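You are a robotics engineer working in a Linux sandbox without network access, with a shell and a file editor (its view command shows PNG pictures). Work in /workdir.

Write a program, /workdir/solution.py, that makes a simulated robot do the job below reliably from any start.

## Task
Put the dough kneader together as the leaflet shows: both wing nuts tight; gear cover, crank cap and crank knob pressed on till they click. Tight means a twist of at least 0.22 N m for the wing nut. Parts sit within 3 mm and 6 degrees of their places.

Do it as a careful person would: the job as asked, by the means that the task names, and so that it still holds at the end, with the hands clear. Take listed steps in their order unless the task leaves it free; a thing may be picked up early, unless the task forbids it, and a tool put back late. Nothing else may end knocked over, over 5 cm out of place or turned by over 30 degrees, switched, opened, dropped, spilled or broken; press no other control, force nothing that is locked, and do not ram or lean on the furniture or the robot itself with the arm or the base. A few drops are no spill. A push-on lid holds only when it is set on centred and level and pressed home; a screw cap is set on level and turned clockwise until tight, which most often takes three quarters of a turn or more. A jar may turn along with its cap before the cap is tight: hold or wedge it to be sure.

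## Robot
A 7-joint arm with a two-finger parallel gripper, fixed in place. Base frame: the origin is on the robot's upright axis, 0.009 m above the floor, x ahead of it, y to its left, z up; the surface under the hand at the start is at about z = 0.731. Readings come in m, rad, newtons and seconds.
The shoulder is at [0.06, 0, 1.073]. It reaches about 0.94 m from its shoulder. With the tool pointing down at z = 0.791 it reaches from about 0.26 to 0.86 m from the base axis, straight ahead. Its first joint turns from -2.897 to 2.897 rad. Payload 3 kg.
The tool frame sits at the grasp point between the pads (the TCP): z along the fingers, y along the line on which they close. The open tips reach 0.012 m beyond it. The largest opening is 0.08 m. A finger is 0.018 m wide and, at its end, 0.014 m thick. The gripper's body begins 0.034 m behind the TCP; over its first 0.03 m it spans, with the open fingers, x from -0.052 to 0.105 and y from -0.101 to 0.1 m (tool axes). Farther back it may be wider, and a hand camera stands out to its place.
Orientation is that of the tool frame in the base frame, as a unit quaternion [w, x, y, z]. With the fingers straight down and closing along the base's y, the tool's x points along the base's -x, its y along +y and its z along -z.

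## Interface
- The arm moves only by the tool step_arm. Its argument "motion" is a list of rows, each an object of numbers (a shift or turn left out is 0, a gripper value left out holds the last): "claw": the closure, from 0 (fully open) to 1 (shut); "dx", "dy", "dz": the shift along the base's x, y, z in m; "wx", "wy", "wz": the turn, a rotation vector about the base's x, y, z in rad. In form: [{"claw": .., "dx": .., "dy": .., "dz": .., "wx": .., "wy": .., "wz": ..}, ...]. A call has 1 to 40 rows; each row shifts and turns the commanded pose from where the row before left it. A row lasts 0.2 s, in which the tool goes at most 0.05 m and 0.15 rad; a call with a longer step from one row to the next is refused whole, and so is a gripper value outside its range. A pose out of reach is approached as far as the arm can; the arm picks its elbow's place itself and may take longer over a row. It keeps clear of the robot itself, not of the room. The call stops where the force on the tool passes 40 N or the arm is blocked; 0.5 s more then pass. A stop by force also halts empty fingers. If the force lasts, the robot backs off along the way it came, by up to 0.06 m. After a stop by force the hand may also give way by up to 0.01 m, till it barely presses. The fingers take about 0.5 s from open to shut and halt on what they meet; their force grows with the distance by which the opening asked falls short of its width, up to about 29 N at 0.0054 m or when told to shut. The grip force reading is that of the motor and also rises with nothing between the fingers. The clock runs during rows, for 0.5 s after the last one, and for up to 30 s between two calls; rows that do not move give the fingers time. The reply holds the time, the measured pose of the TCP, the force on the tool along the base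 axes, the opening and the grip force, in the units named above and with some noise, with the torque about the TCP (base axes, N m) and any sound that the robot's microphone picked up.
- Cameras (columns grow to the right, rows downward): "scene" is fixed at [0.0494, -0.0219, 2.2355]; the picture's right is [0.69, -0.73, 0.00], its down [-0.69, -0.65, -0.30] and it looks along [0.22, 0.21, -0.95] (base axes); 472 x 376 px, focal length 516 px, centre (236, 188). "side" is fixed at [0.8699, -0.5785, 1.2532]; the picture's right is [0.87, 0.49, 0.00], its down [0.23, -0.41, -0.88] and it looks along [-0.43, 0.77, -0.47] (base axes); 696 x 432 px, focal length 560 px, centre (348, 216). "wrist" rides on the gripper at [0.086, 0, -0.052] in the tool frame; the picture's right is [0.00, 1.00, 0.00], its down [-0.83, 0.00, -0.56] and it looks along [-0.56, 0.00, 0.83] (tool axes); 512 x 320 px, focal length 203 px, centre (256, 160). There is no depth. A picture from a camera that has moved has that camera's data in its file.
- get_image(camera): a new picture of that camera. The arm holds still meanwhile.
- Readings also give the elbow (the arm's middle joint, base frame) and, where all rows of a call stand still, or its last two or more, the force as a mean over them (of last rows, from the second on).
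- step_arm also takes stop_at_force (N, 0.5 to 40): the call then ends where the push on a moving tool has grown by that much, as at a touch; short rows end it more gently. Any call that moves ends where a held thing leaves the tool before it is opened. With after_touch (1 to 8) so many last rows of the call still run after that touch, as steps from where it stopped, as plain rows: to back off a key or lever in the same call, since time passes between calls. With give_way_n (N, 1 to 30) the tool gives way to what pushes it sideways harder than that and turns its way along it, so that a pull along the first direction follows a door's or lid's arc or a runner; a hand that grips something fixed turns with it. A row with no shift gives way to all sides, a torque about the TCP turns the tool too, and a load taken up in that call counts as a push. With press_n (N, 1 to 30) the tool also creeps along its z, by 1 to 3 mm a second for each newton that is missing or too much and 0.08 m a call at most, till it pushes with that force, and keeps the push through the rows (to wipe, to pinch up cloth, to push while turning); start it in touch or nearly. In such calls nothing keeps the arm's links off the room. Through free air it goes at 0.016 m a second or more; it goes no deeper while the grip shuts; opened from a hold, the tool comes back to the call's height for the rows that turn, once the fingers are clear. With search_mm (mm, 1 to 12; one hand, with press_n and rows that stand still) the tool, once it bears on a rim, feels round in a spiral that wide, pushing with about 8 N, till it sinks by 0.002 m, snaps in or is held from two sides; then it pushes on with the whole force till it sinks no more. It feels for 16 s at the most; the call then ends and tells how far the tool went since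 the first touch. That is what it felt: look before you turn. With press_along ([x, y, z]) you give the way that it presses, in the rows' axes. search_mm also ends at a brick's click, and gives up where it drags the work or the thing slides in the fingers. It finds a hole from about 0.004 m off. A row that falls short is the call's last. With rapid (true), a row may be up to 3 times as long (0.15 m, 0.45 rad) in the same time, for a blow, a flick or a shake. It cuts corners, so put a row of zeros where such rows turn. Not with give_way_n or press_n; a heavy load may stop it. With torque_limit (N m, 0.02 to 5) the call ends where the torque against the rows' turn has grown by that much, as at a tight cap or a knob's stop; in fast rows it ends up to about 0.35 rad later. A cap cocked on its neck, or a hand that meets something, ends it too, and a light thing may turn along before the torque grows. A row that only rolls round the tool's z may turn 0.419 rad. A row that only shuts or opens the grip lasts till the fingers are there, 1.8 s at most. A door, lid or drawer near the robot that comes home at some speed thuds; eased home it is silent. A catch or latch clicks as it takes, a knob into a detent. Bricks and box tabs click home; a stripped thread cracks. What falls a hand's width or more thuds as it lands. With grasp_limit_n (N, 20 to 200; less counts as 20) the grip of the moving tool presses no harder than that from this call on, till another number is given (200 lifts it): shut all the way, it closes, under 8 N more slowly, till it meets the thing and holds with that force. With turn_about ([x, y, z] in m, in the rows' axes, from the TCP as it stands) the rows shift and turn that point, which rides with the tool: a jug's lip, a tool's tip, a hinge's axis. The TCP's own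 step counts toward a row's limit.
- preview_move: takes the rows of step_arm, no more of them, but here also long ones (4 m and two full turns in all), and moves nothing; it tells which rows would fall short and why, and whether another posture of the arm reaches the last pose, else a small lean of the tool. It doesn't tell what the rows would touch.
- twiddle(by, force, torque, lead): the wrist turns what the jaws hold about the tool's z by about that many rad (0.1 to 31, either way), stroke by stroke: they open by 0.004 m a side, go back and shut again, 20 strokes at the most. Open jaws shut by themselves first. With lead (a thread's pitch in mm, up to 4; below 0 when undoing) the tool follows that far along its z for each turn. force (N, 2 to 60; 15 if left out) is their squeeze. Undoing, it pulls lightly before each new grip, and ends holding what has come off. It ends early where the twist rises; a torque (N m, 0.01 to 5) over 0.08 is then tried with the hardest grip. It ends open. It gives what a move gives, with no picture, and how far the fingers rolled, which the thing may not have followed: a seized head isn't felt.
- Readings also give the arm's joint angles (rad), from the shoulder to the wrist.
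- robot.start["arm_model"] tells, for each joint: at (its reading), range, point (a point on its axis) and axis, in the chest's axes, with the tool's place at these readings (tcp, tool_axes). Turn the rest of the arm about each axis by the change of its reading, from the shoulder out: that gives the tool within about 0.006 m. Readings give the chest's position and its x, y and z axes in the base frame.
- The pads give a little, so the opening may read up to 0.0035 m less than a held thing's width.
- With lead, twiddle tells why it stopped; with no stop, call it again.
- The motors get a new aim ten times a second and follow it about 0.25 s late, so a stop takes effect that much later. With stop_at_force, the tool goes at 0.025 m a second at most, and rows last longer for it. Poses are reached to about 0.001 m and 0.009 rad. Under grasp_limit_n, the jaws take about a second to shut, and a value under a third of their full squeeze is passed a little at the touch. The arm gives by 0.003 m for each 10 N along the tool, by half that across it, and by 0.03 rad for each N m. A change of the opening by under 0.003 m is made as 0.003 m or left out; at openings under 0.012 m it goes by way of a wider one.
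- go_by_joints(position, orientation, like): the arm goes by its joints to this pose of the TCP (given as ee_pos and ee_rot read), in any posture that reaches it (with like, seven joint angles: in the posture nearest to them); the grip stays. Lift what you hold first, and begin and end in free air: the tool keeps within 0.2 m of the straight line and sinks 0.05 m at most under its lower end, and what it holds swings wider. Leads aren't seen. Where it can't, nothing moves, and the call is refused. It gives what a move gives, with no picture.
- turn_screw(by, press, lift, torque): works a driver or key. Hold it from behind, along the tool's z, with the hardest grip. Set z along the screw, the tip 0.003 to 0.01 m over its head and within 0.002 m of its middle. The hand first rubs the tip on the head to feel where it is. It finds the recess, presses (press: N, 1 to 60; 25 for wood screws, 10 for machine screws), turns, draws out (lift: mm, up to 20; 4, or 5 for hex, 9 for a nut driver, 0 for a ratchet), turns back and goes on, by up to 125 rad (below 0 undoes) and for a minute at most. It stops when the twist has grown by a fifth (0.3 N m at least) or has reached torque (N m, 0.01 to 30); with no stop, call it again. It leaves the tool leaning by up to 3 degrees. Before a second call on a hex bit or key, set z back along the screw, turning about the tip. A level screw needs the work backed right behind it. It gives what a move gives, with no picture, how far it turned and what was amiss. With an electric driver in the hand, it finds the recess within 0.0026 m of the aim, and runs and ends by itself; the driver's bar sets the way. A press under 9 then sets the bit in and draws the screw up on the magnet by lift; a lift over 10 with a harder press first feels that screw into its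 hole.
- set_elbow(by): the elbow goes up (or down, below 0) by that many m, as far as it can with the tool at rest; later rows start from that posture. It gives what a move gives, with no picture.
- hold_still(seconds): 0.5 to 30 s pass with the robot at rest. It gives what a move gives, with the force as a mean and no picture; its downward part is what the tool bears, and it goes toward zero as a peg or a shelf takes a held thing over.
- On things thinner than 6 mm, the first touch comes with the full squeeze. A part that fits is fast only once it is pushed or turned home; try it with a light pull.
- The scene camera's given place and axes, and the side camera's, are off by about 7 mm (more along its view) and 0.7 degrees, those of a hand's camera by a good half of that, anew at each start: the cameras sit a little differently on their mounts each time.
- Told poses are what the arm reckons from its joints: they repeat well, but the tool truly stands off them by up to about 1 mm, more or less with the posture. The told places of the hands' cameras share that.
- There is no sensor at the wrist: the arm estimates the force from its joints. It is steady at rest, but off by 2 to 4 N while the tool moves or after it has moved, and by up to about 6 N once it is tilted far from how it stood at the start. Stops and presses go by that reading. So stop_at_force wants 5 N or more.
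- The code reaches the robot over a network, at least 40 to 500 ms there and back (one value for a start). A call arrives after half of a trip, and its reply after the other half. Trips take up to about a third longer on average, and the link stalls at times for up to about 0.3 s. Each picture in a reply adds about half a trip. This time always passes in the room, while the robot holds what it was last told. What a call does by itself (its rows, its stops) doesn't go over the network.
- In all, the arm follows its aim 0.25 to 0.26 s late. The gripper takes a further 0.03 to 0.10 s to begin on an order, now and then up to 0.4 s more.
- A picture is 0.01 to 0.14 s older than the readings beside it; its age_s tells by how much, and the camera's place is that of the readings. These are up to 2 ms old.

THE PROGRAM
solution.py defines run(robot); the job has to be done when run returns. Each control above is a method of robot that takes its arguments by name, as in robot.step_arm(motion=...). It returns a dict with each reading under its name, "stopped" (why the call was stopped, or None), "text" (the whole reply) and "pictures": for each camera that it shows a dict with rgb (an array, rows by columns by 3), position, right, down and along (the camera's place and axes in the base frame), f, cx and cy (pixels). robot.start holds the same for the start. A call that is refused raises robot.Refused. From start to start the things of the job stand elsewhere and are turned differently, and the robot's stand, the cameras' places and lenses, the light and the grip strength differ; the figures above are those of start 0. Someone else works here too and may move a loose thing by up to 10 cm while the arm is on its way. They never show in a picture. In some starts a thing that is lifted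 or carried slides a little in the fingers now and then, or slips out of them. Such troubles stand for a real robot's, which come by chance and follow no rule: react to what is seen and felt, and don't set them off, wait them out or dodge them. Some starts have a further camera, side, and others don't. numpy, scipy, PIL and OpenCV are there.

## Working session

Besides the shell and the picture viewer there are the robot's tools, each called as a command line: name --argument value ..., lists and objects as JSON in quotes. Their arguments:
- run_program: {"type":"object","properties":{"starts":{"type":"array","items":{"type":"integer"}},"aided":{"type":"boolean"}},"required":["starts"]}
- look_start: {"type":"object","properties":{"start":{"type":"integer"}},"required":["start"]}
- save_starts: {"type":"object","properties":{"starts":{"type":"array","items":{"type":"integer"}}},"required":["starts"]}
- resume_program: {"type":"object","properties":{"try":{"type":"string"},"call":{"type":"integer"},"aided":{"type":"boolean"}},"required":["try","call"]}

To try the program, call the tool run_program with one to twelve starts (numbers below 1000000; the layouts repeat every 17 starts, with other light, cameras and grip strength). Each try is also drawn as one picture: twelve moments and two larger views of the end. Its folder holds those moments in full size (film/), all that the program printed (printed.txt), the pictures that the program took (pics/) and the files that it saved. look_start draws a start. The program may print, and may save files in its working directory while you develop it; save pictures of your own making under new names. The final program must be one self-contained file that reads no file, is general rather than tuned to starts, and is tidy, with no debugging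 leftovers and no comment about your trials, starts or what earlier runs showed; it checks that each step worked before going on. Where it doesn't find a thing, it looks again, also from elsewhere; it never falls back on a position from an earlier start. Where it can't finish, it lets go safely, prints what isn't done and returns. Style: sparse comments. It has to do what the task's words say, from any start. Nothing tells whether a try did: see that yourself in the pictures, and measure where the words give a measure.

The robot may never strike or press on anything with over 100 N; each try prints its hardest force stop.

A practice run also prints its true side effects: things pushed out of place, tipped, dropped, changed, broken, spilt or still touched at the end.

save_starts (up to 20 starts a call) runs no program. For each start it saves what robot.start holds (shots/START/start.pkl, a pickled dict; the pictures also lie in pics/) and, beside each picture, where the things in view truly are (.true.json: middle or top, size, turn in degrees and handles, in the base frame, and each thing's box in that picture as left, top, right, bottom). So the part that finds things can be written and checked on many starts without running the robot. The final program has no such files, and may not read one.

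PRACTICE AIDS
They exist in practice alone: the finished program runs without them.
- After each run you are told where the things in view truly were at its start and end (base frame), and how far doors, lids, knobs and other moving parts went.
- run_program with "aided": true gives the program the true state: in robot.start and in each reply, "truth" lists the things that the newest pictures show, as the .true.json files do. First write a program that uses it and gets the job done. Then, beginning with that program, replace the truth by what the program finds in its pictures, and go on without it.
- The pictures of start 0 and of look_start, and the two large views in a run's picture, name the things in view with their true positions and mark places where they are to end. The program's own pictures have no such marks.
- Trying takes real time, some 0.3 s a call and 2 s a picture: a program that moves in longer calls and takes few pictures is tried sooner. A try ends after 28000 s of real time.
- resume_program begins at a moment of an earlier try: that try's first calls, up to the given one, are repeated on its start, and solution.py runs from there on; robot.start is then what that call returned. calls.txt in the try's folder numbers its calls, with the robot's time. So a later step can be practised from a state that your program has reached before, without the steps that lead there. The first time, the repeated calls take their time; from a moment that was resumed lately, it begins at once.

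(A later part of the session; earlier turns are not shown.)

```bash
cd /workdir && cat src/f_arm.py src/g_bench.py
```

```text
# ---------------------------------------------------------------- the arm

ROLLS = (-1.85, 3.45)
STROKE = (3.3, -1.65)
BODY = MM * np.array([((-36, -102, 34), (36, 102, 110)), ((-106, -46, 34), (53, 46, 110)),
                      ((-62, -62, 110), (62, 62, 300))])
FOREARM = MM * np.array([(0, 0, 55), (0, 85, 48), (-50, 80, 45), (-100, 70, 45), (-150, 50, 50), (-200, 25, 55),
                         (-270, 0, 60)])


class Trouble(Exception):
    """A step did not go as planned."""


class Lost(Trouble):
    """Trying again will not help."""


def roll_of(T):
    """The hand's yaw against the arm's bearing, on the side that the last joint can take."""
    return 0.785 + wrap(yaw_of(T) - bearing(T[:3, 3]) - 0.785)


def wrist_of(T):
    """About where the forearm ends."""
    flange = apply(T, UP * 0.207)
    ahead = unit(flange - SHOULDER)
    return flange - 0.088 * unit(ahead - T[:3, 2] * (ahead @ T[:3, 2]))


def overreach(T):
    """How much too far, or below 0 too near, the hand is."""
    distance = norm(wrist_of(T) - SHOULDER)
    return distance - np.clip(distance, 0.22, 0.7175)


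def in_reach(T):
    return ROLLS[0] < roll_of(T) < ROLLS[1] and not overreach(T)


def reachable(T):
    """T, moved along the arm's bearing as far as need be."""
    for _ in range(8):
        if overreach(T):
            T = pose(-1.1 * overreach(T) * heading(bearing(T[:3, 3]))) @ T
    return T


def hand_boxes(opening):
    return np.r_[finger_boxes(opening), BODY]


def lowest(T, boxes):
    return T[2, 3] + (boxes * T[2, :3]).min(1).sum(1).min()


def room(points, T, boxes):
    """The gap between the points and the boxes of a hand at T."""
    local = apply(inv(T), points[norm(points[:, :2] - T[:2, 3]) < 0.3])
    local = local[((local > boxes[:, 0].min(0) - 0.04) & (local < boxes[:, 1].max(0) + 0.04)).all(1)]
    gaps = np.maximum(boxes[:, None, 0] - local, local - boxes[:, None, 1])
    return (norm(np.maximum(gaps, 0)) + np.minimum(gaps.max(2), 0)).min(initial=0.04)


def forearm_room(points, T):
    """About the gap between the points and the forearm, which bulges to the left near the wrist."""
    wrist = wrist_of(T)
    span = norm(wrist - SHOULDER)
    bend = np.arccos(np.clip((0.393 ** 2 + span ** 2 - 0.327 ** 2) / (2 * 0.393 * span), -1, 1))
    pitch = np.arcsin((SHOULDER - wrist)[2] / span) + bend - 0.21
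    balls = apply(leaning(wrist, bearing(wrist), -pitch), at_height(FOREARM[:, :2], 0))
    return (norm(points[points[:, 2] > balls[:, 2].min() - 0.08, None] - balls) - FOREARM[:, 2]).min(initial=0.02)


def at_level(T, z):
    return shift(z=z - T[2, 3]) @ T


def straight(start, end, stride, turn=0.12):
    way, axis = end[:3, 3] - start[:3, 3], turn_of(inv(start) @ end)
    count = int(np.ceil(max(norm(way) / stride, norm(axis) / turn, 1)))
    return [pose(way * part) @ start @ pose(turn=axis * part) for part in np.arange(1, count + 1) / count]


def swing(start, end, stride, turn):
    """A path round the robot's upright axis."""
    a, b = (np.r_[radius(T[:3, 3]), bearing(T[:3, 3]), T[2, 3], bearing(T[:3, 3]) + roll_of(T), tilt_of(T)]
            for T in (start, end))
    way = b - a
    count = int(np.ceil(max(norm(way[:3] * (1, max(a[0], b[0]), 1)) / stride, norm(way[3:]) / turn, 1)))
    return [standing(SHOULDER * (1, 1, 0) + c[0] * heading(c[1]) + UP * c[2], c[3], c[4:])
            for c in a + np.outer(np.arange(1, count + 1) / count, way)]


class Arm:
    """hand is where the hand is, aim where it was told to be."""

    def __init__(self, robot):
        self.robot, self.seat = robot, np.eye(4)
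        self.loaded = self.clicked = False
        self.read(robot.start)
        self.aim = self.hand

    def read(self, reply):
        self.reply, self.text, self.stopped = reply, reply.get("text", ""), reply.get("stopped")
        self.hand = pose(reply["ee_pos"], Rotation.from_quat(np.roll(reply["ee_rot"], -1)).as_rotvec()) @ FLIP
        self.force, self.torque, self.width = vec(*reply["ft_force"]), vec(*reply["ft_torque"]), reply["grip_width"]
        self.clicked |= bool(re.search("heard:.*(snap|click)", self.text))

    def rows(self, path):
        """The rows for a path, in round numbers, and the pose at which they end."""
        rows, T = [], self.aim
        for goal in path:
            way, turn = np.round(goal[:3, 3] - T[:3, 3], 4), np.round(turn_of(goal @ inv(T)), 3)
            T = pose(T[:3, 3] + way, turn) @ pose(turn=turn_of(T))
            rows.append(dict(zip(("dx", "dy", "dz", "wx", "wy", "wz"), map(float, np.r_[way, turn]))))
        return rows, T

    def follow(self, path, opening=None, **options):
        """Runs along the poses; False if the arm stopped on the way."""
        scale = 3 if options.get("rapid") else 1
        path = [T for ends in zip([self.aim] + path, path) for T in straight(*ends, 0.049 * scale, 0.147 * scale)]
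        for first in range(0, len(path), 40):
            rows, self.aim = self.rows(path[first:first + 40])
            if opening is not None:
                rows[0]["claw"] = float(np.clip(1 - opening / 0.08, 0, 1))
            self.read(self.robot.step_arm(motion=rows, **options))
            if self.stopped and "line" not in self.stopped:
                self.aim = self.hand
            elif self.stopped or "press_n" in options:
                self.aim = at_level(self.aim, self.hand[2, 3] - max(self.force[2], 0) * 0.3 * MM)
            if not alike(self.aim, self.hand, 6 * MM, 0.04):
                self.aim = self.hand
            if self.loaded and self.width < 1 * MM:
                self.loaded = False
                raise Trouble("the part slipped out of the fingers")
            if self.stopped:
                return False
        return True

    def trust(self, share):
        """In free air, takes part of the hand's miss as an error of the aim."""
        miss = inv(self.aim) @ self.hand
        self.aim = self.aim @ pose(share * miss[:3, 3], share * turn_of(miss))

    def line(self, T, stride=0.012, **options):
        return self.follow(straight(self.aim, T, stride) + [T], **options)

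    def rise(self, height, stride=0.012, **options):
        return self.line(shift(z=height) @ self.aim, stride, **options)

    def settle(self, T, points=np.zeros((1, 3)), tolerance=0.3 * MM):
        """Brings the hand to T so that these points of it are closely in place."""
        for _ in range(5):
            if not self.follow(straight(self.aim, shift(z=2 * MM) @ T, 4 * MM) + [T] * 3, stop_at_force=12):
                return False
            self.trust(0.6)
            if norm((apply(self.hand, points) - apply(T, points))[:, :2]).max() < tolerance:
                break
        return True

    def jaws(self, opening, **options):
        self.follow([self.aim], opening, **options)

    def press(self, force, rows=6):
        self.follow([self.aim] * rows, press_n=force, press_along=[0, 0, -1])

    def raise_elbow(self):
        aside = (vec(*self.reply["elbow"]) - SHOULDER) @ heading(bearing(wrist_of(self.hand)) + np.pi / 2)
        if abs(aside) > 0.04:
            self.read(self.robot.set_elbow(by=0.3))
            self.aim = self.hand

    def look(self):
        view = View(self.robot.get_image(camera="wrist")["pictures"]["wrist"], self.seat, self.width)
        self.hand = view.hand
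        return view


# ---------------------------------------------------------------- finding the things

SURE, LIKELY = 0.88, 0.72
SURVEY = ((0, .1), (-.2, .12), (-.42, .1), (-.48, -.1), (-.3, -.16), (-.12, -.16), (.06, -.16), (.24, -.16),
          (.45, -.15), (.52, .04), (.32, 0), (.16, .02), (.22, .27), (.42, .25))


class Thing:
    def __init__(self, kind):
        self.kind, self.T, self.merit = kind, None, 0
        self.fitted = self.fallen = False
        self.leads, self.not_at, self.misses, self.set_downs = [], [], [], 0

    @property
    def middle(self):
        return apply(self.T, self.kind.middle)

    @property
    def cloud(self):
        return apply(self.T, self.kind.shape.cloud)

    @property
    def top(self):
        return vec(*self.middle[:2], self.cloud[:, 2].max())


def overview(place, height=0.3):
    r = radius(place)
    out = r - np.clip(r - 0.05, 0.25, 0.61)
    return viewing(place, bearing(place), np.arctan2(out, height) - 0.597, np.hypot(out, height))


def thinned(points):
    points = points[np.argsort(-points[:, 2])]
    cells = np.floor(points / (3 * MM, 3 * MM, 30 * MM)) @ (1e6, 1e2, 1)
    return points[np.unique(cells, return_index=True)[1]]


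class Bench:
    """Knows where the things are and moves the hand between them."""

    def __init__(self, robot):
        self.arm = Arm(robot)
        self.things = [Thing(kind) for kind in KINDS.values()
                       for _ in range(2 if kind.name in ("sleeve", "nut", "washer") else 1)]
        self.base, self.held = self.things[0], None
        self.hold = self.pinch = np.eye(4)
        self.felt, self.doubted = np.zeros((0, 3)), np.zeros(3)
        self.table = self.stations = self.ground = None

    def part(self, name, fitted=True):
        return next((thing for thing in self.things
                     if thing.kind.name == name and (thing.fitted == fitted or thing is self.base)), None)

    def lying(self, *but):
        return [thing for thing in self.things if thing.T is not None and thing is not self.held and thing not in but]

    def obstacles(self, *but):
        return thinned(np.vstack([self.felt, self.ground.fence] + [thing.cloud for thing in self.lying(*but)]))

    def skyline(self):
        return max(thing.top[2] for thing in self.lying())

    def seeing(self, views, *things):
        """The views, told what may hide these things in them."""
        for view in views:
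            view.covers = [(other.kind.shape, other.T) for other in self.lying(*things)]
            if self.held and self.held not in things:
                view.covers.append((self.held.kind.shape, view.hand @ self.hold))
        return views

    def bulk(self, opening=None):
        """Boxes round the hand and what it holds."""
        boxes = np.r_[hand_boxes(self.arm.width), finger_boxes(opening or self.arm.width)]
        if self.held:
            load = apply(self.hold, self.held.kind.shape.cloud)
            boxes = np.r_[boxes, [(load.min(0), load.max(0))]]
        return boxes

    def travel(self, T, opening=None):
        """Goes up as far as need be, across and down to T."""
        arm, points, boxes = self.arm, self.obstacles(), self.bulk(opening)
        far = norm((T - arm.aim)[:2, 3]) > 0.12
        floor = 0.02 + (self.skyline() if far else self.table)
        for top in max(arm.aim[2, 3], T[2, 3]) + np.arange(0, 0.4, 0.01):
            ends = reachable(at_level(arm.aim, top)), reachable(at_level(T, top))
            if min(lowest(end, boxes) for end in ends) > floor and all(
                    room(points, hand, boxes) > 0.015 for hand in swing(*ends, 0.025, 0.2)):
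                break
        stride, turn = (0.035, 0.13) if self.held else (0.06, 0.3)
        near = reachable(at_level(T, min(top, T[2, 3] + 0.04)))
        path = straight(arm.aim, ends[0], 0.03) + [ends[0]] + swing(*ends, stride, turn) + [ends[1]]
        path += straight(ends[1], near, 0.025) + straight(near, T, 0.01) + [T] * 2
        done = arm.follow(list(map(reachable, path)), opening, rapid=not self.held)
        if not done:
            log('   travel stopped', extra(arm), show(inv(T) @ arm.hand), arm.reply['joint angles'])
        if not done and not alike(arm.hand, T, 0.01, 0.05):
            raise Trouble("the arm was stopped on its way")
        arm.trust(0.3)

    def look_from(self, T):
        """A picture from well above the things."""
        self.arm.follow(swing(self.arm.aim, T, 0.08, 0.33) + [T] * 3, 0.08, rapid=True)
        self.arm.raise_elbow()
        return self.arm.look()

    def circle(self, place):
        """Close pictures from three sides of a place."""
        arm, points, views = self.arm, self.obstacles(), []
        opening = None if self.held else 0.08
        rolls = (-1.2, 0, 1.2) if radius(place) > 0.81 else (-1.3, 0.8, 2.9)
        for roll in rolls[::1 if roll_of(arm.aim) < rolls[1] else -1]:
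            for rise in np.arange(0.04, 0.3, 0.01):
                hand = reachable(standing(place + UP * rise, bearing(place) + roll))
                if room(points, hand, self.bulk(opening)) > 0.02 and hand[2, 3] > self.table + 0.07:
                    break
            self.travel(hand, opening)
            views.append(arm.look())
        arm.raise_elbow()
        return views

    def plausible(self, thing, T):
        """Whether the thing can lie at T: on something, and not inside another thing."""
        cloud, middle = apply(T, thing.kind.shape.cloud[::3]), apply(T, thing.kind.middle)
        buried = max((other.kind.shape.hides(apply(inv(other.T), cloud), apply(inv(other.T), middle + UP)).mean()
                      for other in self.lying(thing)), default=0)
        highest = 0.2 if thing.fallen and norm((middle - self.base.middle)[:2]) < 0.15 else 0.026
        return (-8 * MM < cloud[:, 2].min() - self.table < highest and buried < 0.9
                and not self.ground.at(self.ground.foreign, middle))

    def places(self, thing, views, rest):
        """Where the thing's tint shows: on the table, the base or, after a fall, the bridge."""
        grids, bridge = [self.ground.grid], self.part("bridge")
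        if thing.fallen:
            grids += [level_grid(self.base.T @ shift(z=z * MM), (-0.15, 0.15), (-half, half), Ground.CELL)
                      for z, half in [(DECK, 0.09)] + [(BRIDGE_TOP, 0.04)] * bool(bridge)]
        places, merits = map(np.concatenate, zip(*[likely_places(thing.kind, views, grid, rest) for grid in grids]))
        return [place for place in places[np.argsort(-merits)] if not self.ground.at(self.ground.foreign, place)
                and all(norm((place - other)[:2]) > 0.02 for other in thing.not_at)]

    def search(self, thing, views):
        """The poses in which the views may show the thing, with their merits, best first."""
        kind, leads = thing.kind, []
        self.seeing(views, thing)
        for rests, tries in ((kind.rests[:1], 30), (kind.rests[1:], 5)):
            for place in self.places(thing, views, rests[0])[:tries] if rests else []:
                if leads and leads[0][1] > SURE:
                    break
                T, merit = max((identify(kind, place, views, rest) for rest in rests), key=second)
                if merit > 0.5 and self.plausible(thing, T):
                    leads = sorted(leads + [(T, merit)], key=second, reverse=True)
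        return leads[:3]

    def look_over(self, places):
        """Pictures from above of these places on the table."""
        height = max(0.3, self.skyline() - self.table + 0.15)
        self.arm.line(reachable(at_level(self.arm.aim, max(self.arm.aim[2, 3], self.table + height - 0.1))), 0.03)
        return [self.look_from(overview(place, height)) for place in places]

    def survey(self):
        """Finds the base, the seat of the camera and then all the parts."""
        arm, base = self.arm, self.base
        views = [View(picture, np.eye(4), 0.08 if name == "wrist" else None)
                 for name, picture in arm.robot.start["pictures"].items()]
        grid = level_grid(shift(z=0.74), (-0.3, 0.95), (-0.9, 0.9), 0.01)
        for place in likely_places(base.kind, views, grid)[0][:3]:
            views = [self.look_from(viewing(place, bearing(place) + roll, lean, 0.36))
                     for roll, lean in ((-1.5, -0.1), (0, -0.2), (1.5, -0.1), (3, -0.3))]
            place = [*likely_places(base.kind, views, grid)[0], place][0]
            base.T, base.merit = identify(base.kind, place, views, np.eye(4))
            log('base', show(base.T), base.merit)
            if base.merit > 0.5:
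                break
        else:
            raise Trouble("the base is nowhere to be seen")
        facing = bearing(place) - np.pi / 2
        base.T = standing(base.T[:3, 3], facing + wrap(yaw_of(base.T) - facing, np.pi))
        self.table = base.T[2, 3]
        self.stations = apply(base.T, at_height(SURVEY, 0))
        self.take_stock(views + self.look_over(self.stations))
        for thing in self.things:
            if thing.merit < SURE:
                with contextlib.suppress(Trouble):
                    self.locate(thing)

    def take_stock(self, views):
        base = self.base
        base.T = calibrate(self.arm.seat, base.kind.shape, base.T, views)
        self.table, self.ground = base.T[2, 3], Ground(base.T)
        for thing in self.things[1:]:
            (thing.T, thing.merit), *thing.leads = self.search(thing, views) or [(None, 0)]
            log(thing.kind.name, thing.T is not None and show(inv(base.T) @ thing.T), '%.2f' % thing.merit)
            if thing.kind.name == "cover":
                self.ground.chart(self.seeing(views))

    def examine(self, thing, views):
        """The thing's pose and merit in close views of the place where it should be."""
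        kind = thing.kind
        self.seeing(views, thing)
        T, merit = refine(kind, thing.T, views, 6)
        log('  closeup', kind.name, show(inv(thing.T) @ T), '%.2f' % merit)
        if merit < SURE or T[2, 2] < 0.99 or thing.fallen:
            place = vec(*thing.middle[:2], max(self.table, thing.cloud[:, 2].min() - 8 * MM))
            tries = [(T, merit)] + [identify(kind, place, views, rest) for rest in kind.rests]
            enough = min(max(tries, key=second)[1], 0.8)
            T, merit = max(tries, key=lambda found: (found[1] >= enough, evidence(kind, found[0], views)))
            log('  rescan', kind.name, show(inv(self.base.T) @ T), '%.2f' % merit, np.array([m for _, m in tries]))
        T = levelled(kind, T, views)
        return keyed(kind, T, views) if kind.name in HEXES else T, merit

    def confirm(self, thing):
        """Whether close pictures show the thing about where it is thought to be."""
        for _ in range(2):
            T, thing.merit = self.examine(thing, self.circle(thing.top))
            if thing.merit < LIKELY or not self.plausible(thing, T):
                break
            moved = norm(apply(T, thing.kind.middle) - thing.middle)
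            self.move(thing, T)
            if moved < 0.015:
                return True
        return False

    def locate(self, thing):
        """Looks closely at a thing, and further and further round if it has gone."""
        rounds = [self.stations + 0.02 * k * heading(2 * k) for k in (1, 2, 3)]
        leads, thing.leads = thing.leads, []
        if thing.T is not None:
            leads = [(thing.T, thing.merit)] * bool(thing.merit) + leads
            rounds.insert(0, at_height(thing.middle[:2] + polygon(0.09, 4, bearing(thing.middle)), self.table))
        while leads or rounds:
            if leads:
                self.move(thing, leads.pop(0)[0])
                if self.confirm(thing):
                    return
                thing.not_at += [thing.middle] * (len(rounds) < 3)
            else:
                leads = self.search(thing, self.look_over(rounds.pop(0)))
                log('  searched', thing.kind.name, [(show(inv(self.base.T) @ T), '%.2f' % m) for T, m in leads])
        thing.not_at = []
        raise Lost(f"the {thing.kind.name} is nowhere to be seen")

    def move(self, thing, T):
        """Notes a new pose; what is fitted moves with the base."""
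        if thing is self.base:
            T = standing(T[:3, 3], yaw_of(thing.T) + wrap(yaw_of(T) - yaw_of(thing.T), np.pi))
            self.table = T[2, 3]
            for part in self.things:
                if part.fitted:
                    part.T = T @ inv(thing.T) @ part.T
        thing.T = T
```

```bash
cd /workdir && cat src/h_handle.py
```

```text
# ---------------------------------------------------------------- taking and leaving things

class Grip:
    """A place to pinch (mm). The pads meet the part at z, with the grasp point further back;
    the tips have to stay above the height ledge."""

    def __init__(self, z, back, width, count=24, phase=0.0, x=0, y=0, slope=0.0, ledge=-99, cost=0):
        self.back, self.width, self.ledge, self.cost = back * MM, width * MM, ledge * MM, cost
        self.frames = [shift(x * MM) @ spin(phase + k * TURN / count) @ pose((0, y * MM, z * MM), (slope, 0, 0))
                       for k in range(count)]


GRIPS = dict(
    bowl=[Grip(81, 4, 4, y=-80, slope=0.17), Grip(81, 4, 4, y=80, slope=-0.17)],
    shaft=[Grip(114, 4, 10, 6, np.pi / 6)], blade=[Grip(43, 6, 22)], sleeve=[Grip(94, 4, 20)],
    bridge=[Grip(4, 4, 58, 2), Grip(4, 8, 58, 2, cost=1)], washer=[Grip(0.8, 6.2, 16)],
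    bush=[Grip(12.5, 8.5, 26)], nut=[Grip(6, 8, 16, 2), Grip(14, 6, 36, 2, np.pi / 2, cost=1)],
    gear=[Grip(14, 7.5, 22, ledge=8), Grip(5, 8, 48, cost=8)],
    pinion=[Grip(28, 5, 15), Grip(43, 7, 10, 6, np.pi / 6, cost=3), Grip(53, 8, 7, cost=9), Grip(12, 6, 24, cost=8)],
    cover=[Grip(z, 6, 58, 2, x=x, cost=abs(x - 10) / 10 + (22 - z) / 5) for x in (-18, 10, 40) for z in (22, 8)]
    + [Grip(15.7, 3, 31.5, 2, x=10, y=-24 * side, slope=side * np.pi / 2, cost=3) for side in (-1, 1)],
    dripper=[Grip(38, 8.5, 35), Grip(27, 6, 35, cost=4)], rod=[Grip(75, 8, 18)], knob=[Grip(23, 4, 26)],
    crank=[Grip(7, 7.5, 22, 2), Grip(5, 8.5, 14, 2, x=36, cost=2), Grip(4, 5, 8, 2, x=36, slope=np.pi / 2, cost=3)],
    cap=[Grip(5.5, 8.5, 18)])
LEANS = np.radians((-45, -40, -35, -30, -22, -15, -8, 0, 8, 15, 22, 30, 35, 40, 45))
TILTS = Rotation.from_rotvec([(x, y, 0) for x in np.arange(-1, 1.01, 0.1) for y in np.arange(-1, 1.01, 0.05)
                              if np.hypot(x, y) < 1.01]).as_matrix()
MAKESHIFTS = [(-0.4, 0), (-0.2, 0), (0.2, 0), (0.4, 0), (0, -5 * MM), (0, 5 * MM)]
TIPPY = dict(shaft=8, sleeve=8, dripper=35, rod=35, washer=20, bridge=8)
BLOCKED = 100


class Grasp:
    """A hand at a thing, and where the thing will then be in the hand."""

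    def __init__(self, hand, hold, width, cost):
        self.hand, self.hold, self.width, self.cost = hand, hold, width, cost
        self.opening = min(width + 0.014, 0.08)


def hands_at(grip, T):
    """Hands whose pads lie flat on the grip's faces, with a cost for leaning."""
    for at in (T @ frame for frame in grip.frames):
        upright = T[2, 2] > 0.9
        if abs(at[2, 1]) > 0.6:
            continue
        if not upright:
            at = at @ pose(turn=(0, np.arctan2(at[2, 0], at[2, 2]), 0))
        for lean in LEANS:
            cost = 6 * abs(lean) + bool(lean) if upright else 20 * at[2, 1] ** 2
            yield at @ pose(turn=(0, -lean, 0)), grip.cost + cost


def off_floor(hand, tips, floor):
    """The hand, moved so that its tips clear the floor, and how far it had to go up."""
    lack = max(floor - lowest(hand, tips), 0)
    if abs(hand[2, 0]) > 0.2:
        hand = hand @ shift(np.clip(lack / hand[2, 0], -5 * MM, 5 * MM))
    lack = max(floor - lowest(hand, tips), 0)
    return shift(z=lack) @ hand, lack


def leaving_pose(thing, hold):
    """The best pose in which a hand can leave its load on the level z = 0, and how far from good it is."""
    kind, hands = thing.kind, np.r_[TILTS, [hold[:3, :3].T]]
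    hand_ups = hands[:, 2]
    ups = hand_ups @ hold[:3, :3]
    bottoms = (ups @ kind.shape.cloud.T).min(1)
    drops = np.zeros(len(hands))
    for boxes, gap in ((finger_boxes(0.04), 1 * MM), (BODY, 12 * MM)):
        low = (boxes * hand_ups[:, None, None]).min(2).sum(2).min(1)
        drops = np.maximum(drops, gap - low + hand_ups @ hold[:3, 3] + bottoms)
    wanted = 1.2 if kind.name in ("dripper", "rod") else 0
    costs = (abs(np.arccos(ups[:, 2].clip(-1, 1)) - wanted) + (drops / (0.025 + 0.008 * thing.set_downs)) ** 2
             + 0.2 * abs(hand_ups[:, 1]) + 9 * (hand_ups[:, 2] < 0.5))
    k = costs.argmin()
    T = pose(turn=Rotation.from_matrix(hands[k] @ hold[:3, :3]).as_rotvec())
    return pose((*-apply(T, kind.middle)[:2], drops[k] - bottoms[k])) @ T, costs[k]


class Handler(Bench):
    def strain(self, points, T, opening):
        """How awkward it is to bring the hand to T; BLOCKED or more if it can't be done."""
        if not in_reach(T) or T[2, 2] < 0.5:
            return 10 * BLOCKED
        corners = apply(T, np.vstack([box_corners(*box) for box in BODY]))
        gap = min(room(points, T @ shift(z=z), hand_boxes(opening)) for z in (0, 0.03, 0.07))
        gap = min(gap, (corners[:, 2] - self.ground.floor(corners)).min() - 1 * MM, forearm_room(points, T))
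        return (BLOCKED * (ramp(gap, 3 * MM, -1 * MM) ** 3 + ramp(gap, 0, -0.02)) + 3 * ramp(gap, 0.02, 0) ** 2
                + 0.1 * (roll_of(T) - 0.5) ** 2 + 2 * abs(radius(T[:3, 3]) - 0.5))

    def grasps_of(self, thing, makeshifts):
        """A makeshift is a sideways tilt, which the thing follows as the fingers shut, and a step back."""
        kind, T, cloud = thing.kind, thing.T, thing.cloud
        if not kind.period:
            T = T @ spin(np.arctan2(T[2, 1], T[2, 0]))
        bottom = cloud[:, 2].min()
        propped = kind.name in ("washer", "bridge") and 12 * MM < bottom - self.table < 24 * MM
        for grip in GRIPS[kind.name]:
            tips = finger_boxes(grip.width + 0.014)
            under = np.vstack([box_corners(*box) for box in tips[::3]])
            least = max(bottom - propped * 8 * MM, T[2, 3] + grip.ledge if T[2, 2] > 0.9 else 0, self.table)
            for at, cost in hands_at(grip, T):
                if propped and kind.name == "washer":
                    cost += 20 * abs(at[:3, 1] @ self.base.T[:3, 1])
                for twist, step in makeshifts:
                    tipping = at @ pose(turn=(np.clip(twist, -0.016 / grip.width, 0.016 / grip.width), 0, 0)) @ inv(at)
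                    hand = tipping @ at @ shift(step, 0, grip.back)
                    floor = max(least, self.ground.floor(apply(hand, under)).max()) + 1 * MM
                    hand, raised = off_floor(hand, tips, floor)
                    square = inv(tipping) @ hand
                    if (raised < 0.0135 - grip.back and abs((inv(at) @ square)[0, 3]) < 8 * MM and in_reach(hand)
                            and room(cloud, square, hand_boxes(grip.width + 5 * MM)) > 0):
                        yield Grasp(hand, inv(square) @ thing.T, grip.width,
                                    cost + (2 * raised + abs(step)) / MM + 40 * abs(twist))

    def choose_grasp(self, thing, goals, points):
        """The best grasp, and whether it can take the thing straight to one of the goals."""
        others, options = self.obstacles(thing), [((None, False), 3 * BLOCKED)]
        for makeshifts in ([(0, 0)], MAKESHIFTS):
            plans = []
            for grasp in self.grasps_of(thing, makeshifts):
                strain = self.strain(points, grasp.hand, grasp.opening)
                cost = grasp.cost + strain + 8 * sum(alike(grasp.hand, T, 0.01, 0.3) for T in thing.misses)
                if strain < BLOCKED:
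                    detour = 5 + TIPPY.get(thing.kind.name, 0) + 20 * leaving_pose(thing, grasp.hold)[1]
                    options.append(((grasp, False), cost + detour))
                    if goals and (thing.kind.name != "nut" or grasp.hold[2, 2] > 0.999 and grasp.width < 0.02):
                        plans.append((grasp, cost + 30 * (1 - grasp.hold[2, 2]) - 3))
            for grasp, cost in sorted(plans, key=second)[:60]:
                if cost < min(options, key=second)[1]:
                    strain = min(self.strain(others, goal @ inv(grasp.hold), grasp.width + 0.008) + toll
                                 for goal, toll in goals)
                    options += [((grasp, True), cost + strain)] * bool(strain < BLOCKED)
            if min(options, key=second)[1] < 30:
                break
        (g, d), c = min(options, key=second); log('  grasp', thing.kind.name, '%.1f' % c, g and '%s cost %.1f roll %.2f lean %.0f w %.0f' % (show(g.hold), g.cost, roll_of(g.hand), np.degrees(norm(tilt_of(g.hand))), g.width * 1000), d)
        return min(options, key=second)[0]

    def in_place(self, thing, view):
        """Whether one picture shows the thing where it should be."""
        T, edges = fit(thing.kind.shape, thing.T, self.seeing([view], thing), (2, 2, 0.2, 0, 0, 1))
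        log('  in place', thing.kind.name, show(inv(thing.T) @ T), '%.2f' % (edges / thing.kind.typical))
        return edges > 0.55 * thing.kind.typical and alike(T, thing.T, 2 * MM, 0.1)

    def take(self, thing, grasp):
        arm = self.arm
        depth = apply(grasp.hold, thing.kind.shape.cloud)[:, 2].max()
        above = reachable(grasp.hand @ shift(z=min(depth, 0.03) + 0.027))
        self.travel(above, grasp.opening)
        if norm(thing.middle - self.doubted) > 2 * MM and not self.in_place(thing, arm.look()):
            self.doubted = thing.middle
            raise Trouble(f"the {thing.kind.name} has moved")
        arm.settle(grasp.hand, tolerance=0.5 * MM)
        thing.misses.append(grasp.hand)
        if not alike(arm.hand, grasp.hand, 3 * MM, 0.05):
            log('  blocked', show(inv(grasp.hand) @ arm.hand), extra(arm))
            tips = np.outer((1, -1), (0, grasp.opening / 2 + 7 * MM, 0)) - 12 * MM * UP
            self.felt = np.r_[self.felt, apply(arm.hand, tips)]
            arm.line(above)
            raise Trouble("something is in the way of the fingers")
        if arm.stopped:
            arm.line(shift(z=0.5 * MM) @ arm.hand)
        arm.jaws(0)
        log('  closed', arm.width, arm.force, show(inv(grasp.hand) @ arm.hand))
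        if arm.width < max(grasp.width - 6 * MM, 1 * MM) or arm.width > grasp.width + 3 * MM:
            arm.jaws(grasp.opening)
            arm.line(above)
            raise Trouble("the fingers missed the part")
        self.held, self.felt, arm.loaded = thing, self.felt[:0], True
        thing.fallen, thing.misses, thing.not_at = False, [], []
        self.hold = self.pinch = pose((inv(arm.hand) @ grasp.hand)[:3, 3] * (1, 0, 1)) @ grasp.hold
        arm.follow([reachable(shift(z=z * MM) @ arm.aim) for z in (2, 5, 9, 14, 20, 29, 41, 55, 55)])
        self.track()

    def track(self):
        """Sees how the load sits in the hand now."""
        kind, (view,) = self.held.kind, self.seeing([self.arm.look()], self.held)
        slack = (0.3, 0.5, 4, 0.7, 2, 6 if kind.period or kind.name == "bowl" else 0)
        fine, coarse = (1.5, 1, 0.7, 0.7), (3, 2, 1, 0.7)
        starts = [(self.pinch, fine, 0.03), (self.pinch, np.geomspace(10, 0.7, 8), 0.02), (self.hold, fine, 0.01)]
        starts += [(shift(z=z * MM) @ self.hold, coarse, 0) for z in (-7, -3, 3)]
        tries = [(*fit(kind.shape, view.hand @ hold, [view], slack, sigmas, view.hand), bonus)
                 for hold, sigmas, bonus in starts]
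        T, edges, _ = max(tries, key=lambda found: found[1] + found[2])
        log('   track', show(inv(view.hand) @ T @ inv(self.pinch)), np.array([t[1] for t in tries]), self.arm.width)
        if edges > 0.45 * kind.typical:
            self.hold = inv(view.hand) @ T
        return view

    def let_go(self):
        arm, thing = self.arm, self.held
        depth = apply(self.hold, thing.kind.shape.cloud)[:, 2].max()
        thing.T, self.held, arm.loaded = arm.hand @ self.hold, None, False
        arm.follow([arm.hand] * 3, min(arm.width + 0.01, 0.08))
        arm.line(reachable(arm.aim @ shift(z=min(depth, 0.03) + 0.03)), 0.008)

    def grounded(self, thing):
        """The thing's pose, lowered onto the table."""
        return shift(z=self.ground.floor(thing.middle) - thing.cloud[:, 2].min()) @ thing.T

    def free_spot(self, points):
        """A pose for the load on a bare part of the table, between the other things."""
        kind, ground = self.held.kind, self.ground
        rest = leaving_pose(self.held, self.hold)[0]
        span = norm(apply(rest, kind.shape.cloud)[:, :2]).max() + 0.03 * ramp(rest[2, 2], 1, 0.9)
        mess = maximum_filter(cv2.GaussianBlur(ground.mess, (0, 0), 1), int(2 * (0.7 * span + 0.025) / ground.CELL))
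        spots, mess = ground.grid[::4, ::4].reshape(-1, 3), mess[::4, ::4].ravel()
        spots = np.c_[spots[:, :2], ground.floor(spots)]
        gaps = np.array([norm(points[::3, :2] - spot[:2]).min() for spot in spots]) - span
        costs = (10 * mess + 20 * ramp(gaps, 0.08, 0.01) ** 2 + 2 * norm(spots - self.arm.hand[:3, 3])
                 + 100 * ramp(abs(norm(spots[:, :2] - SHOULDER[:2]) - 0.55), 0.22, 0.4))
        grip = GRIPS[kind.name][0]
        options = [(T, costs[k] + self.strain(points, T @ inv(self.hold), self.arm.width + 0.01)
                    + min(self.strain(points, standing(spots[k], yaw_of(T)) @ frame @ shift(z=grip.back), 0.08)
                          for frame in grip.frames[::len(grip.frames) // 2]))
                   for k in np.argsort(costs)[:240:4]
                   for T in (standing(spots[k], yaw) @ rest for yaw in np.arange(12) * TURN / 12)]
        log('  spot', show(inv(self.base.T) @ min(options, key=second)[0]), min(options, key=second)[1])
        return min(options, key=second)[0]

    def put_down(self, points):
        thing, hand = self.held, self.free_spot(points) @ inv(self.hold)
        self.travel(reachable(shift(z=0.03) @ hand))
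        self.arm.line(shift(z=-1 * MM) @ hand, 2 * MM, stop_at_force=7)
        self.let_go()
        thing.T, thing.fallen = self.grounded(thing), thing.T[2, 2] < 0.99
        thing.set_downs += 1

    def drag(self, thing):
        """Draws a thing that can't be taken towards open ground, with the shut fingers on its top."""
        arm, points, cloud = self.arm, self.obstacles(thing), thing.cloud
        top = cloud[cloud[:, 2] > cloud[:, 2].max() - 4 * MM]
        tree, ways = cKDTree(points[points[:, 2] < thing.top[2] + 0.03, :2]), []
        for way in at_height(polygon(0.045, 16), 0):
            gaps = [tree.query((cloud + part * way)[:, :2])[0].min() for part in (0.3, 0.6, 1)]
            uphill = self.ground.floor(cloud + way).max() > max(self.ground.floor(cloud).max(), cloud[:, 2].min() + 4 * MM)
            ways.append((way, 10 * (ramp(np.array(gaps), 0.08, 0) ** 3).sum() + 15 * uphill
                         + 1000 * (radius(thing.middle + way) - 0.55) ** 2))
        hands = [leaning(top.mean(0) * 0.4 + spot * 0.6, bearing(spot) + roll, lean) @ shift(z=12 * MM)
                 for spot in (top.mean(0), min(top, key=radius)) for roll in np.arange(-3, 7) * np.pi / 6
                 for lean in (-0.6, -0.3, 0, 0.3, 0.5)]
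        hand, way, cost = min(((hand, way, cost + 10 * norm(tilt_of(hand)) + self.strain(points, pose(way) @ hand, 0))
                               for hand in hands if self.strain(points, hand, 0) < BLOCKED
                               for way, cost in sorted(ways, key=second)[:4]), key=lambda plan: plan[2], default=[None] * 3)
        if hand is None:
            raise Trouble(f"the {thing.kind.name} can't be reached")
        log('  drag', show(inv(thing.T) @ hand), way @ self.base.T[:3, :3] * 1000, cost)
        self.travel(reachable(shift(z=0.025) @ hand), 0)
        arm.line(shift(z=-0.01) @ hand, 2 * MM, stop_at_force=7)
        arm.line(pose(way) @ arm.aim, 2 * MM, press_n=7, press_along=[0, 0, -1])
        arm.line(reachable(shift(z=0.04) @ arm.aim))
        thing.T, thing.fallen = pose(way) @ thing.T, True

    def fetch(self, thing, goals):
        """Takes the thing so that it can go to one of the goals, setting it down on the way if need be."""
        for _ in range(5):
            self.locate(thing)
            grasp, direct = self.choose_grasp(thing, goals, self.obstacles(thing))
            if grasp is None:
                self.felt = self.felt[:0]
                self.drag(thing)
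                continue
            self.take(thing, grasp)
            if direct:
                return
            self.put_down(self.obstacles())
        raise Trouble(f"the {thing.kind.name} can't be taken as it lies")
```

```bash
cd /workdir && cat src/i_job.py
```

```text
# ---------------------------------------------------------------- the job

class Seat:
    """Where a part goes on the base (mm). It meets its mate at the height entry above that, is pushed
    from the height snug on and let go at the height loose. rub: the circle and turn that work it in."""

    def __init__(self, name, x, z, entry, mate, snug=1.5, loose=0.0, push=8, rub=(1.2, 0.25), clicks=False):
        self.name, self.mate, self.push, self.rub, self.clicks = name, mate, push, rub, clicks
        self.place, self.entry, self.snug, self.loose = vec(x, 0, z) * MM, entry * MM, snug * MM, loose * MM
        self.toll = 0

    def ways(self):
        """Where the hand can't follow it down, a part is let go just inside its entry."""
        short = copy.copy(self)
        short.loose = max(self.loose, self.entry / 2, self.entry - 0.025)
        short.snug, short.push, short.clicks, short.toll = short.loose + 2 * MM, 0, False, 10
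        return [self] if self.loose or self.name in ("bowl", "bridge") else [self, short]


STEPS = [
    Seat("bowl", 0, DECK, 5, "base", snug=2, rub=(2.5, 0)),
    Seat("shaft", 0, 30, 20, "bowl"),
    Seat("blade", 0, 34, 105.5, "shaft", snug=48, loose=46, push=0, rub=(1, 0.2)),
    *[Seat("sleeve", x, DECK, POST_TOP - DECK, "base") for x in (-POST_X, POST_X)],
    Seat("bridge", 0, 125, POST_TOP - 125, "base", push=12, rub=(1.2, 0.008)),
    *[Seat("washer", x, BRIDGE_TOP, 9.6, "base", snug=8.2, loose=5.5, push=0) for x in (-POST_X, POST_X)],
    *[Seat("nut", x, 134.6, 8, "base", snug=9, loose=7.5, push=5) for x in (-POST_X, POST_X)],
    Seat("bush", 0, 125, 35, "shaft"),
    Seat("gear", 0, 141, 19, "shaft", rub=(0.8, 0.2)),
    Seat("pinion", PIN_X, BRIDGE_TOP, 21.5, "gear", rub=(0.6, 0.3)),
    Seat("cover", 0, BRIDGE_TOP, 19, "pinion", snug=4, push=30, rub=(1, 0.03), clicks=True),
    Seat("dripper", DRIPPER_X, 115.5, 17.5, "bridge", snug=4),
    Seat("rod", ROD_X, 67.5, 65.5, "bridge"),
    Seat("crank", PIN_X, 170, 20, "pinion", snug=2.5, rub=(0.8, 0.15)),
    Seat("cap", PIN_X, 182.5, 8, "pinion", snug=4.5, push=30, clicks=True),
    Seat("knob", PIN_X + CRANK_ARM, 178, 20, "crank", snug=6, push=30, clicks=True),
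]


def spiral(k):
    return 0.45 * MM * np.sqrt(k) * heading(2.4 * k)


class Job(Handler):
    reviewed = None

    def nominal(self, seat):
        return self.base.T @ pose(seat.place)

    def goals(self, seat):
        """The poses in which the part sits right, and how far its mate's top stands off them."""
        bridge, mate = self.part("bridge"), self.part(seat.mate)
        T = self.nominal(seat)
        if bridge and mate is not self.base:
            T = at_level(standing(apply(bridge.T, seat.place * (1, 0, 0)), yaw_of(bridge.T)), T[2, 3])
        offset, period = np.zeros(3), KINDS[seat.name].period or TURN / 24
        if mate is not None:
            turned = yaw_of(inv(T) @ mate.T)
            if seat.mate == "shaft":
                offset = (apply(mate.T, 0.13 * UP) - T[:3, 3]) * (1, 1, 0)
            elif seat.name in ("shaft", "crank", "cap", "knob"):
                pin = dict(bowl=(0, 0, 25), pinion=(0, 0, 50), crank=(CRANK_ARM, 0, 25))[seat.mate]
                T[:2, 3] = apply(mate.T, vec(*pin) * MM)[:2]
            if seat.name in ("blade", "gear", "crank"):
                T = T @ spin(wrap(turned, TURN / 6))
            elif seat.name == "pinion":
                T = T @ spin(-2.2 * wrap(turned, mate.kind.period))
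        period = np.pi if seat.name in HEXES else period
        return [T @ spin(angle) for angle in np.arange(0, TURN - 0.01, period)], offset

    def review(self, seat, *things):
        """Looks closely at a seat and corrects the poses of the base, the bridge and these things."""
        top = apply(self.nominal(seat), UP * SHAPES[seat.name].bounds[1, 2])
        views = self.circle(top)
        T, edges = fit(self.base.kind.shape, self.base.T, self.seeing(views, self.base), (3, 3, 1, 0, 0, 2),
                       (4, 2.5, 1.5, 1, 0.7))
        log('  review base', show(inv(self.base.T) @ T), '%.2f' % edges)
        if edges > 0.45:
            self.move(self.base, T)
        else:
            self.locate(self.base)
            views = self.circle(apply(self.nominal(seat), UP * SHAPES[seat.name].bounds[1, 2]))
        bridge = self.part("bridge")
        if bridge:
            bridge.T, _ = fit(bridge.kind.shape, bridge.T, self.seeing(views, bridge), (1, 1, 0, 0, 0, 0.5))
            log('  review bridge', show(inv(self.base.T) @ bridge.T))
        for thing in dict.fromkeys(things):
            if thing not in (None, self.base) and (thing is not bridge or seat.name == "bridge"):
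                kind = thing.kind
                self.seeing(views, thing)
                T, thing.merit = refine(kind, thing.T, views, 3)
                T = levelled(kind, T, views)
                thing.T = keyed(kind, T, views) if kind.name == "pinion" else T
                log('  review', kind.name, show(inv(self.base.T) @ thing.T), '%.2f' % thing.merit)
        self.reviewed = seat

    def handy(self, thing, points):
        goals = [(standing(self.base.T[:3, 3] + 0.2 * UP, yaw), 0) for yaw in (0, 2, 4)]
        grasp, direct = self.choose_grasp(thing, goals, points)
        return direct and grasp.hold[2, 2] > 0.98

    def gather(self):
        """Moves the parts that lie out of easy reach, or not upright, while there is room for it."""
        to_come = np.vstack([apply(self.nominal(seat), SHAPES[seat.name].cloud) for seat in STEPS[:6]])
        for thing in self.things:
            points = thinned(np.r_[self.obstacles(thing), to_come])
            for _ in range(6):
                if thing.kind.name in ("base", "bowl", *TIPPY) or thing.merit < LIKELY or self.handy(thing, points):
                    break
                try:
                    self.locate(thing)
                    grasp, _ = self.choose_grasp(thing, [], self.obstacles(thing))
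                    if grasp is None or self.handy(thing, points):
                        break
                    self.take(thing, grasp)
                    self.put_down(points)
                except Trouble as trouble:
                    self.recover(trouble)

    def height(self, goal):
        return (self.arm.hand @ self.hold)[2, 3] - goal[2, 3]

    def rub(self, circle, turn, rows=24):
        """Works the part about its place under a light push."""
        centre = self.arm.aim @ self.hold
        path = [pose(heading(0.9 * k) * circle * size) @ centre @ spin(turn * size * np.sin(0.4 * k)) @ inv(self.hold)
                for k, size in enumerate(np.sqrt(abs(np.sin(np.arange(rows + 1) * np.pi / rows))))]
        self.arm.follow(path + path[-1:] * 2, press_n=5, press_along=[0, 0, -1])

    def hover(self, seat):
        """Brings the load over its seat; gives the way of seating it and the pose to aim for."""
        arm = self.arm
        for doubtful in (True, False):
            points = self.obstacles()
            ways = [((way, goal), way.toll - 2 * (seat.name == "nut") * roll_of(goal @ inv(self.hold))
                     + self.strain(points, shift(z=way.loose) @ goal @ inv(self.hold), arm.width + 0.01))
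                    for way in seat.ways() for goal in self.goals(seat)[0]]
            way, goal = min(ways, key=second)[0]
            self.travel(shift(z=seat.entry + 0.025) @ goal @ inv(self.hold))
            if self.in_place(self.part("bridge") or self.base, self.track()) or not doubtful:
                return way, goal
            self.review(seat, self.part(seat.mate))

    def insert(self, seat, goal):
        """Lowers the part onto its seat, feeling round where it catches."""
        arm, offset = self.arm, self.goals(seat)[1]

        def aimed(height, miss=np.zeros(3)):
            lead = offset * ramp(height, seat.entry - 0.022, seat.entry - 0.006)
            return pose(miss + lead + height * UP) @ goal @ inv(self.hold)

        tips = np.outer((1, -1), (POST_X * MM * (seat.name == "bridge"), 0, 0))
        arm.settle(aimed(seat.entry + 3 * MM), apply(self.hold, tips))
        self.track()
        arm.settle(aimed(seat.entry + 3 * MM), apply(self.hold, tips))
        log('  settled', show(inv(goal) @ arm.hand @ self.hold), offset * 1000)
        centre, misses, deepest = np.zeros(3), 0, seat.entry
        for attempt in range(9):
            heights = [self.height(goal)]
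            while heights[-1] > seat.loose - 2 * MM:
                heights.append(heights[-1] - (5 if seat.loose + 0.01 < heights[-1] < seat.entry - 0.018 else 2) * MM)
            miss = centre + spiral(misses)
            arm.follow([aimed(max(z, seat.loose - 2 * MM), miss) for z in heights + heights[-1:]], stop_at_force=7)
            log('  lower', attempt, show(inv(goal) @ arm.hand @ self.hold), arm.force, extra(arm)[:40])
            if self.height(goal) > seat.snug and misses % 2 == 0:
                self.rub(seat.rub[0] * MM * (1 + misses / 12), seat.rub[1])
                log('  rub', show(inv(goal) @ arm.hand @ self.hold), arm.force, extra(arm))
            if self.height(goal) < seat.snug or misses % 2 == 1:
                self.track()
            if self.height(goal) < seat.snug:
                return
            misses += 1
            if self.height(goal) < deepest - 3 * MM:
                centre, misses, deepest = miss, 0, self.height(goal)
            lifted = self.height(goal) + 2 * MM
            arm.follow([aimed(lifted, miss)] * 2 + [aimed(lifted, centre + spiral(misses))] * 2)
        arm.line(aimed(seat.entry + 0.02), 5 * MM)
        raise Trouble(f"the {seat.name} does not go in")

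    def push_home(self, seat, goal):
        arm = self.arm
        if seat.name == "bridge":
            self.rub(seat.rub[0] * MM, seat.rub[1])
        elif seat.name in ("gear", "crank"):
            askew = wrap(yaw_of(inv(self.base.T) @ arm.hand @ self.hold), np.pi)
            arm.line(arm.aim @ self.hold @ spin(-askew) @ inv(self.hold), torque_limit=0.5)
        for force in (12, 18, 24, 30) if seat.clicks else [seat.push]:
            if force and not arm.clicked:
                arm.press(force)
                log('  press', force, show(inv(goal) @ arm.hand @ self.hold), arm.force, extra(arm))

    def thumb(self, thing):
        """Presses on the top of a part with the shut fingers."""
        arm, points = self.arm, self.obstacles(thing)
        hands = [standing(thing.top + 17 * MM * UP, yaw_of(self.base.T) + k * TURN / 4) for k in range(4)]
        hand = min(hands, key=lambda T: self.strain(points, T, 0))
        self.travel(shift(z=0.01) @ hand, 0)
        arm.settle(hand)
        arm.rise(-0.01, 2 * MM, stop_at_force=7)
        for force in (20, 30, 30):
            if not arm.clicked:
                arm.press(force, 10)
                log('  thumb', force, show(inv(hand) @ arm.hand), arm.force, extra(arm))
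        arm.rise(0.04)

    def watch_nut(self, nut, seat):
        """The height of the nut above its seat."""
        bridge, view = self.part("bridge"), self.arm.look()
        T, _ = fit(bridge.kind.shape, bridge.T, self.seeing([view], bridge), (1, 1, 0, 0, 0, 0.5))
        self.move(self.base, T @ inv(bridge.T) @ self.base.T)
        self.seeing([view], nut)
        nut.T, edges = max((fit(nut.kind.shape, shift(z=z * MM) @ nut.T @ spin(angle), [view], (0.2, 0.2, 2, 0, 0, 20))
                            for z in (0, -1) for angle in np.arange(10) * np.pi / 10), key=second)
        log('   nut', show(inv(self.nominal(seat)) @ nut.T), '%.2f' % edges)
        if edges < 0.3:
            raise Trouble("the nut came off its post")
        return nut.T[2, 3] - self.nominal(seat)[2, 3]

    def roll(self, angle, step, **options):
        count = int(np.ceil(abs(angle) / step))
        path = [self.arm.aim @ spin(angle * min(k / count, 1)) for k in range(1, count + 2)]
        return self.arm.follow(path, **options)

    def tighten(self, seat):
        """Starts the held nut, spins it down by its wings and twists it tight."""
        arm, nut = self.arm, self.held
        self.roll(STROKE[1] + 0.1 - roll_of(arm.aim), 0.14, press_n=5)
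        nut.T, nut.fitted = at_level(self.nominal(seat), (arm.hand @ self.hold)[2, 3]), True
        self.held, arm.loaded = None, False
        for stroke in range(30):
            arm.follow([arm.hand] * 2, 0.05)
            self.roll(2.2 - roll_of(arm.aim), 0.4, rapid=True)
            gap = self.watch_nut(nut, seat)
            roll = STROKE[0] - (STROKE[0] - roll_of(nut.T) + 0.2) % np.pi
            hand = standing(nut.T[:3, 3] + 15 * MM * UP, bearing(nut.T[:3, 3]) + roll)
            arm.follow(swing(arm.aim, hand, 0.005, 0.4) + [hand] * 2, rapid=True)
            arm.trust(0.6)
            angle = max(STROKE[1] - roll, -np.pi - 0.4)
            if gap > 1.2 * MM:
                arm.follow([hand] * 2, 0.019)
                self.roll(angle, 0.4, rapid=True, torque_limit=0.45)
            else:
                arm.follow([hand] * 4, 0)
                if not self.roll(angle, 0.1, torque_limit=0.4):
                    self.roll(-0.12, 0.04)
                twist = arm.torque[2]
                log('   twist', arm.torque, arm.force, extra(arm))
                arm.jaws(0.05)
                log('   open', arm.torque)
                if twist - arm.torque[2] > 0.33:
                    nut.T = standing(nut.T[:3, 3], yaw_of(arm.hand) + 0.45)
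                    return arm.rise(0.03)
        arm.rise(0.03)
        raise Lost("the nut does not get tight")

    def recover(self, trouble):
        """Notes where a load was lost."""
        log('TROUBLE', trouble, extra(self.arm))
        if isinstance(trouble, Lost):
            raise trouble
        thing = self.held
        if thing and not self.arm.loaded:
            thing.T, self.held = self.arm.hand @ self.hold, None
            thing.T, thing.merit, thing.fallen = self.grounded(thing), 0, True
            thing.leads = [(self.nominal(seat), 1) for seat in STEPS if seat.name == thing.kind.name
                           and norm((self.nominal(seat) - thing.T)[:2, 3]) < 0.015]
            self.arm.line(reachable(shift(z=0.04) @ self.arm.aim))
        self.reviewed = None

    def attempt(self, seat, thing, following):
        if self.reviewed is None or abs(self.reviewed.place[0] - seat.place[0]) > 0.05:
            self.review(seat, self.part(seat.mate))
        if not self.held:
            self.fetch(thing, [(shift(z=way.loose) @ goal, way.toll) for way in seat.ways() for goal in self.goals(seat)[0]])
        way, goal = self.hover(seat)
        self.arm.clicked = False
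        self.insert(way, goal)
        self.push_home(way, goal)
        if seat.name == "nut":
            self.tighten(seat)
        else:
            self.let_go()
            thing.leads, thing.T, thing.fitted = [(thing.T, 1)], goal, True
        if seat.clicks and not self.arm.clicked:
            self.thumb(thing)
        self.review(seat, thing, following and self.part(following.mate))
        miss = thing.middle - apply(self.goals(seat)[0][0], thing.kind.middle)
        log('  PLACED', seat.name, miss * 1000, np.degrees(norm(tilt_of(thing.T))), thing.merit)
        seen = thing.merit > 0.5 and norm(miss) < 3 * MM and norm(tilt_of(thing.T)) * thing.kind.size < 3 * MM
        if not (self.arm.clicked if seat.clicks else seen or seat.name == "nut"):
            raise Trouble(f"the {seat.name} does not sit right")

    def mount(self, seat, following=None):
        thing = self.part(seat.name, fitted=False)
        for _ in range(6):
            try:
                return self.attempt(seat, thing, following)
            except Trouble as trouble:
                thing.fallen, thing.fitted = thing.fallen or thing.fitted, False
                self.recover(trouble)
        raise Lost(f"the {seat.name} could not be fitted")

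    def retire(self):
        """Sets down what is still held and takes the hand clear."""
        if self.held and self.arm.loaded:
            self.put_down(self.obstacles())
        self.arm.line(reachable(shift(z=0.06) @ self.arm.aim))


def run(robot):
    job, to_do = Job(robot), list(STEPS)
    try:
        job.survey()
        log(save_state(job, 'survey'))
        job.gather()
        while to_do:
            log('STEP', len(STEPS) - len(to_do), to_do[0].name, save_state(job, len(STEPS) - len(to_do) - 1))
            job.mount(*to_do[:2])
            to_do.pop(0)
    except (Trouble, robot.Refused) as trouble:
        print(f"Stopped: {trouble}.")
        log('FAILED\n', trouble)
    with contextlib.suppress(Trouble, robot.Refused):
        job.retire()
    print("Not fitted: " + ", ".join(seat.name for seat in to_do) if to_do else "The kneader is put together.")
    log('' if to_do else 'ALL DONE')
```

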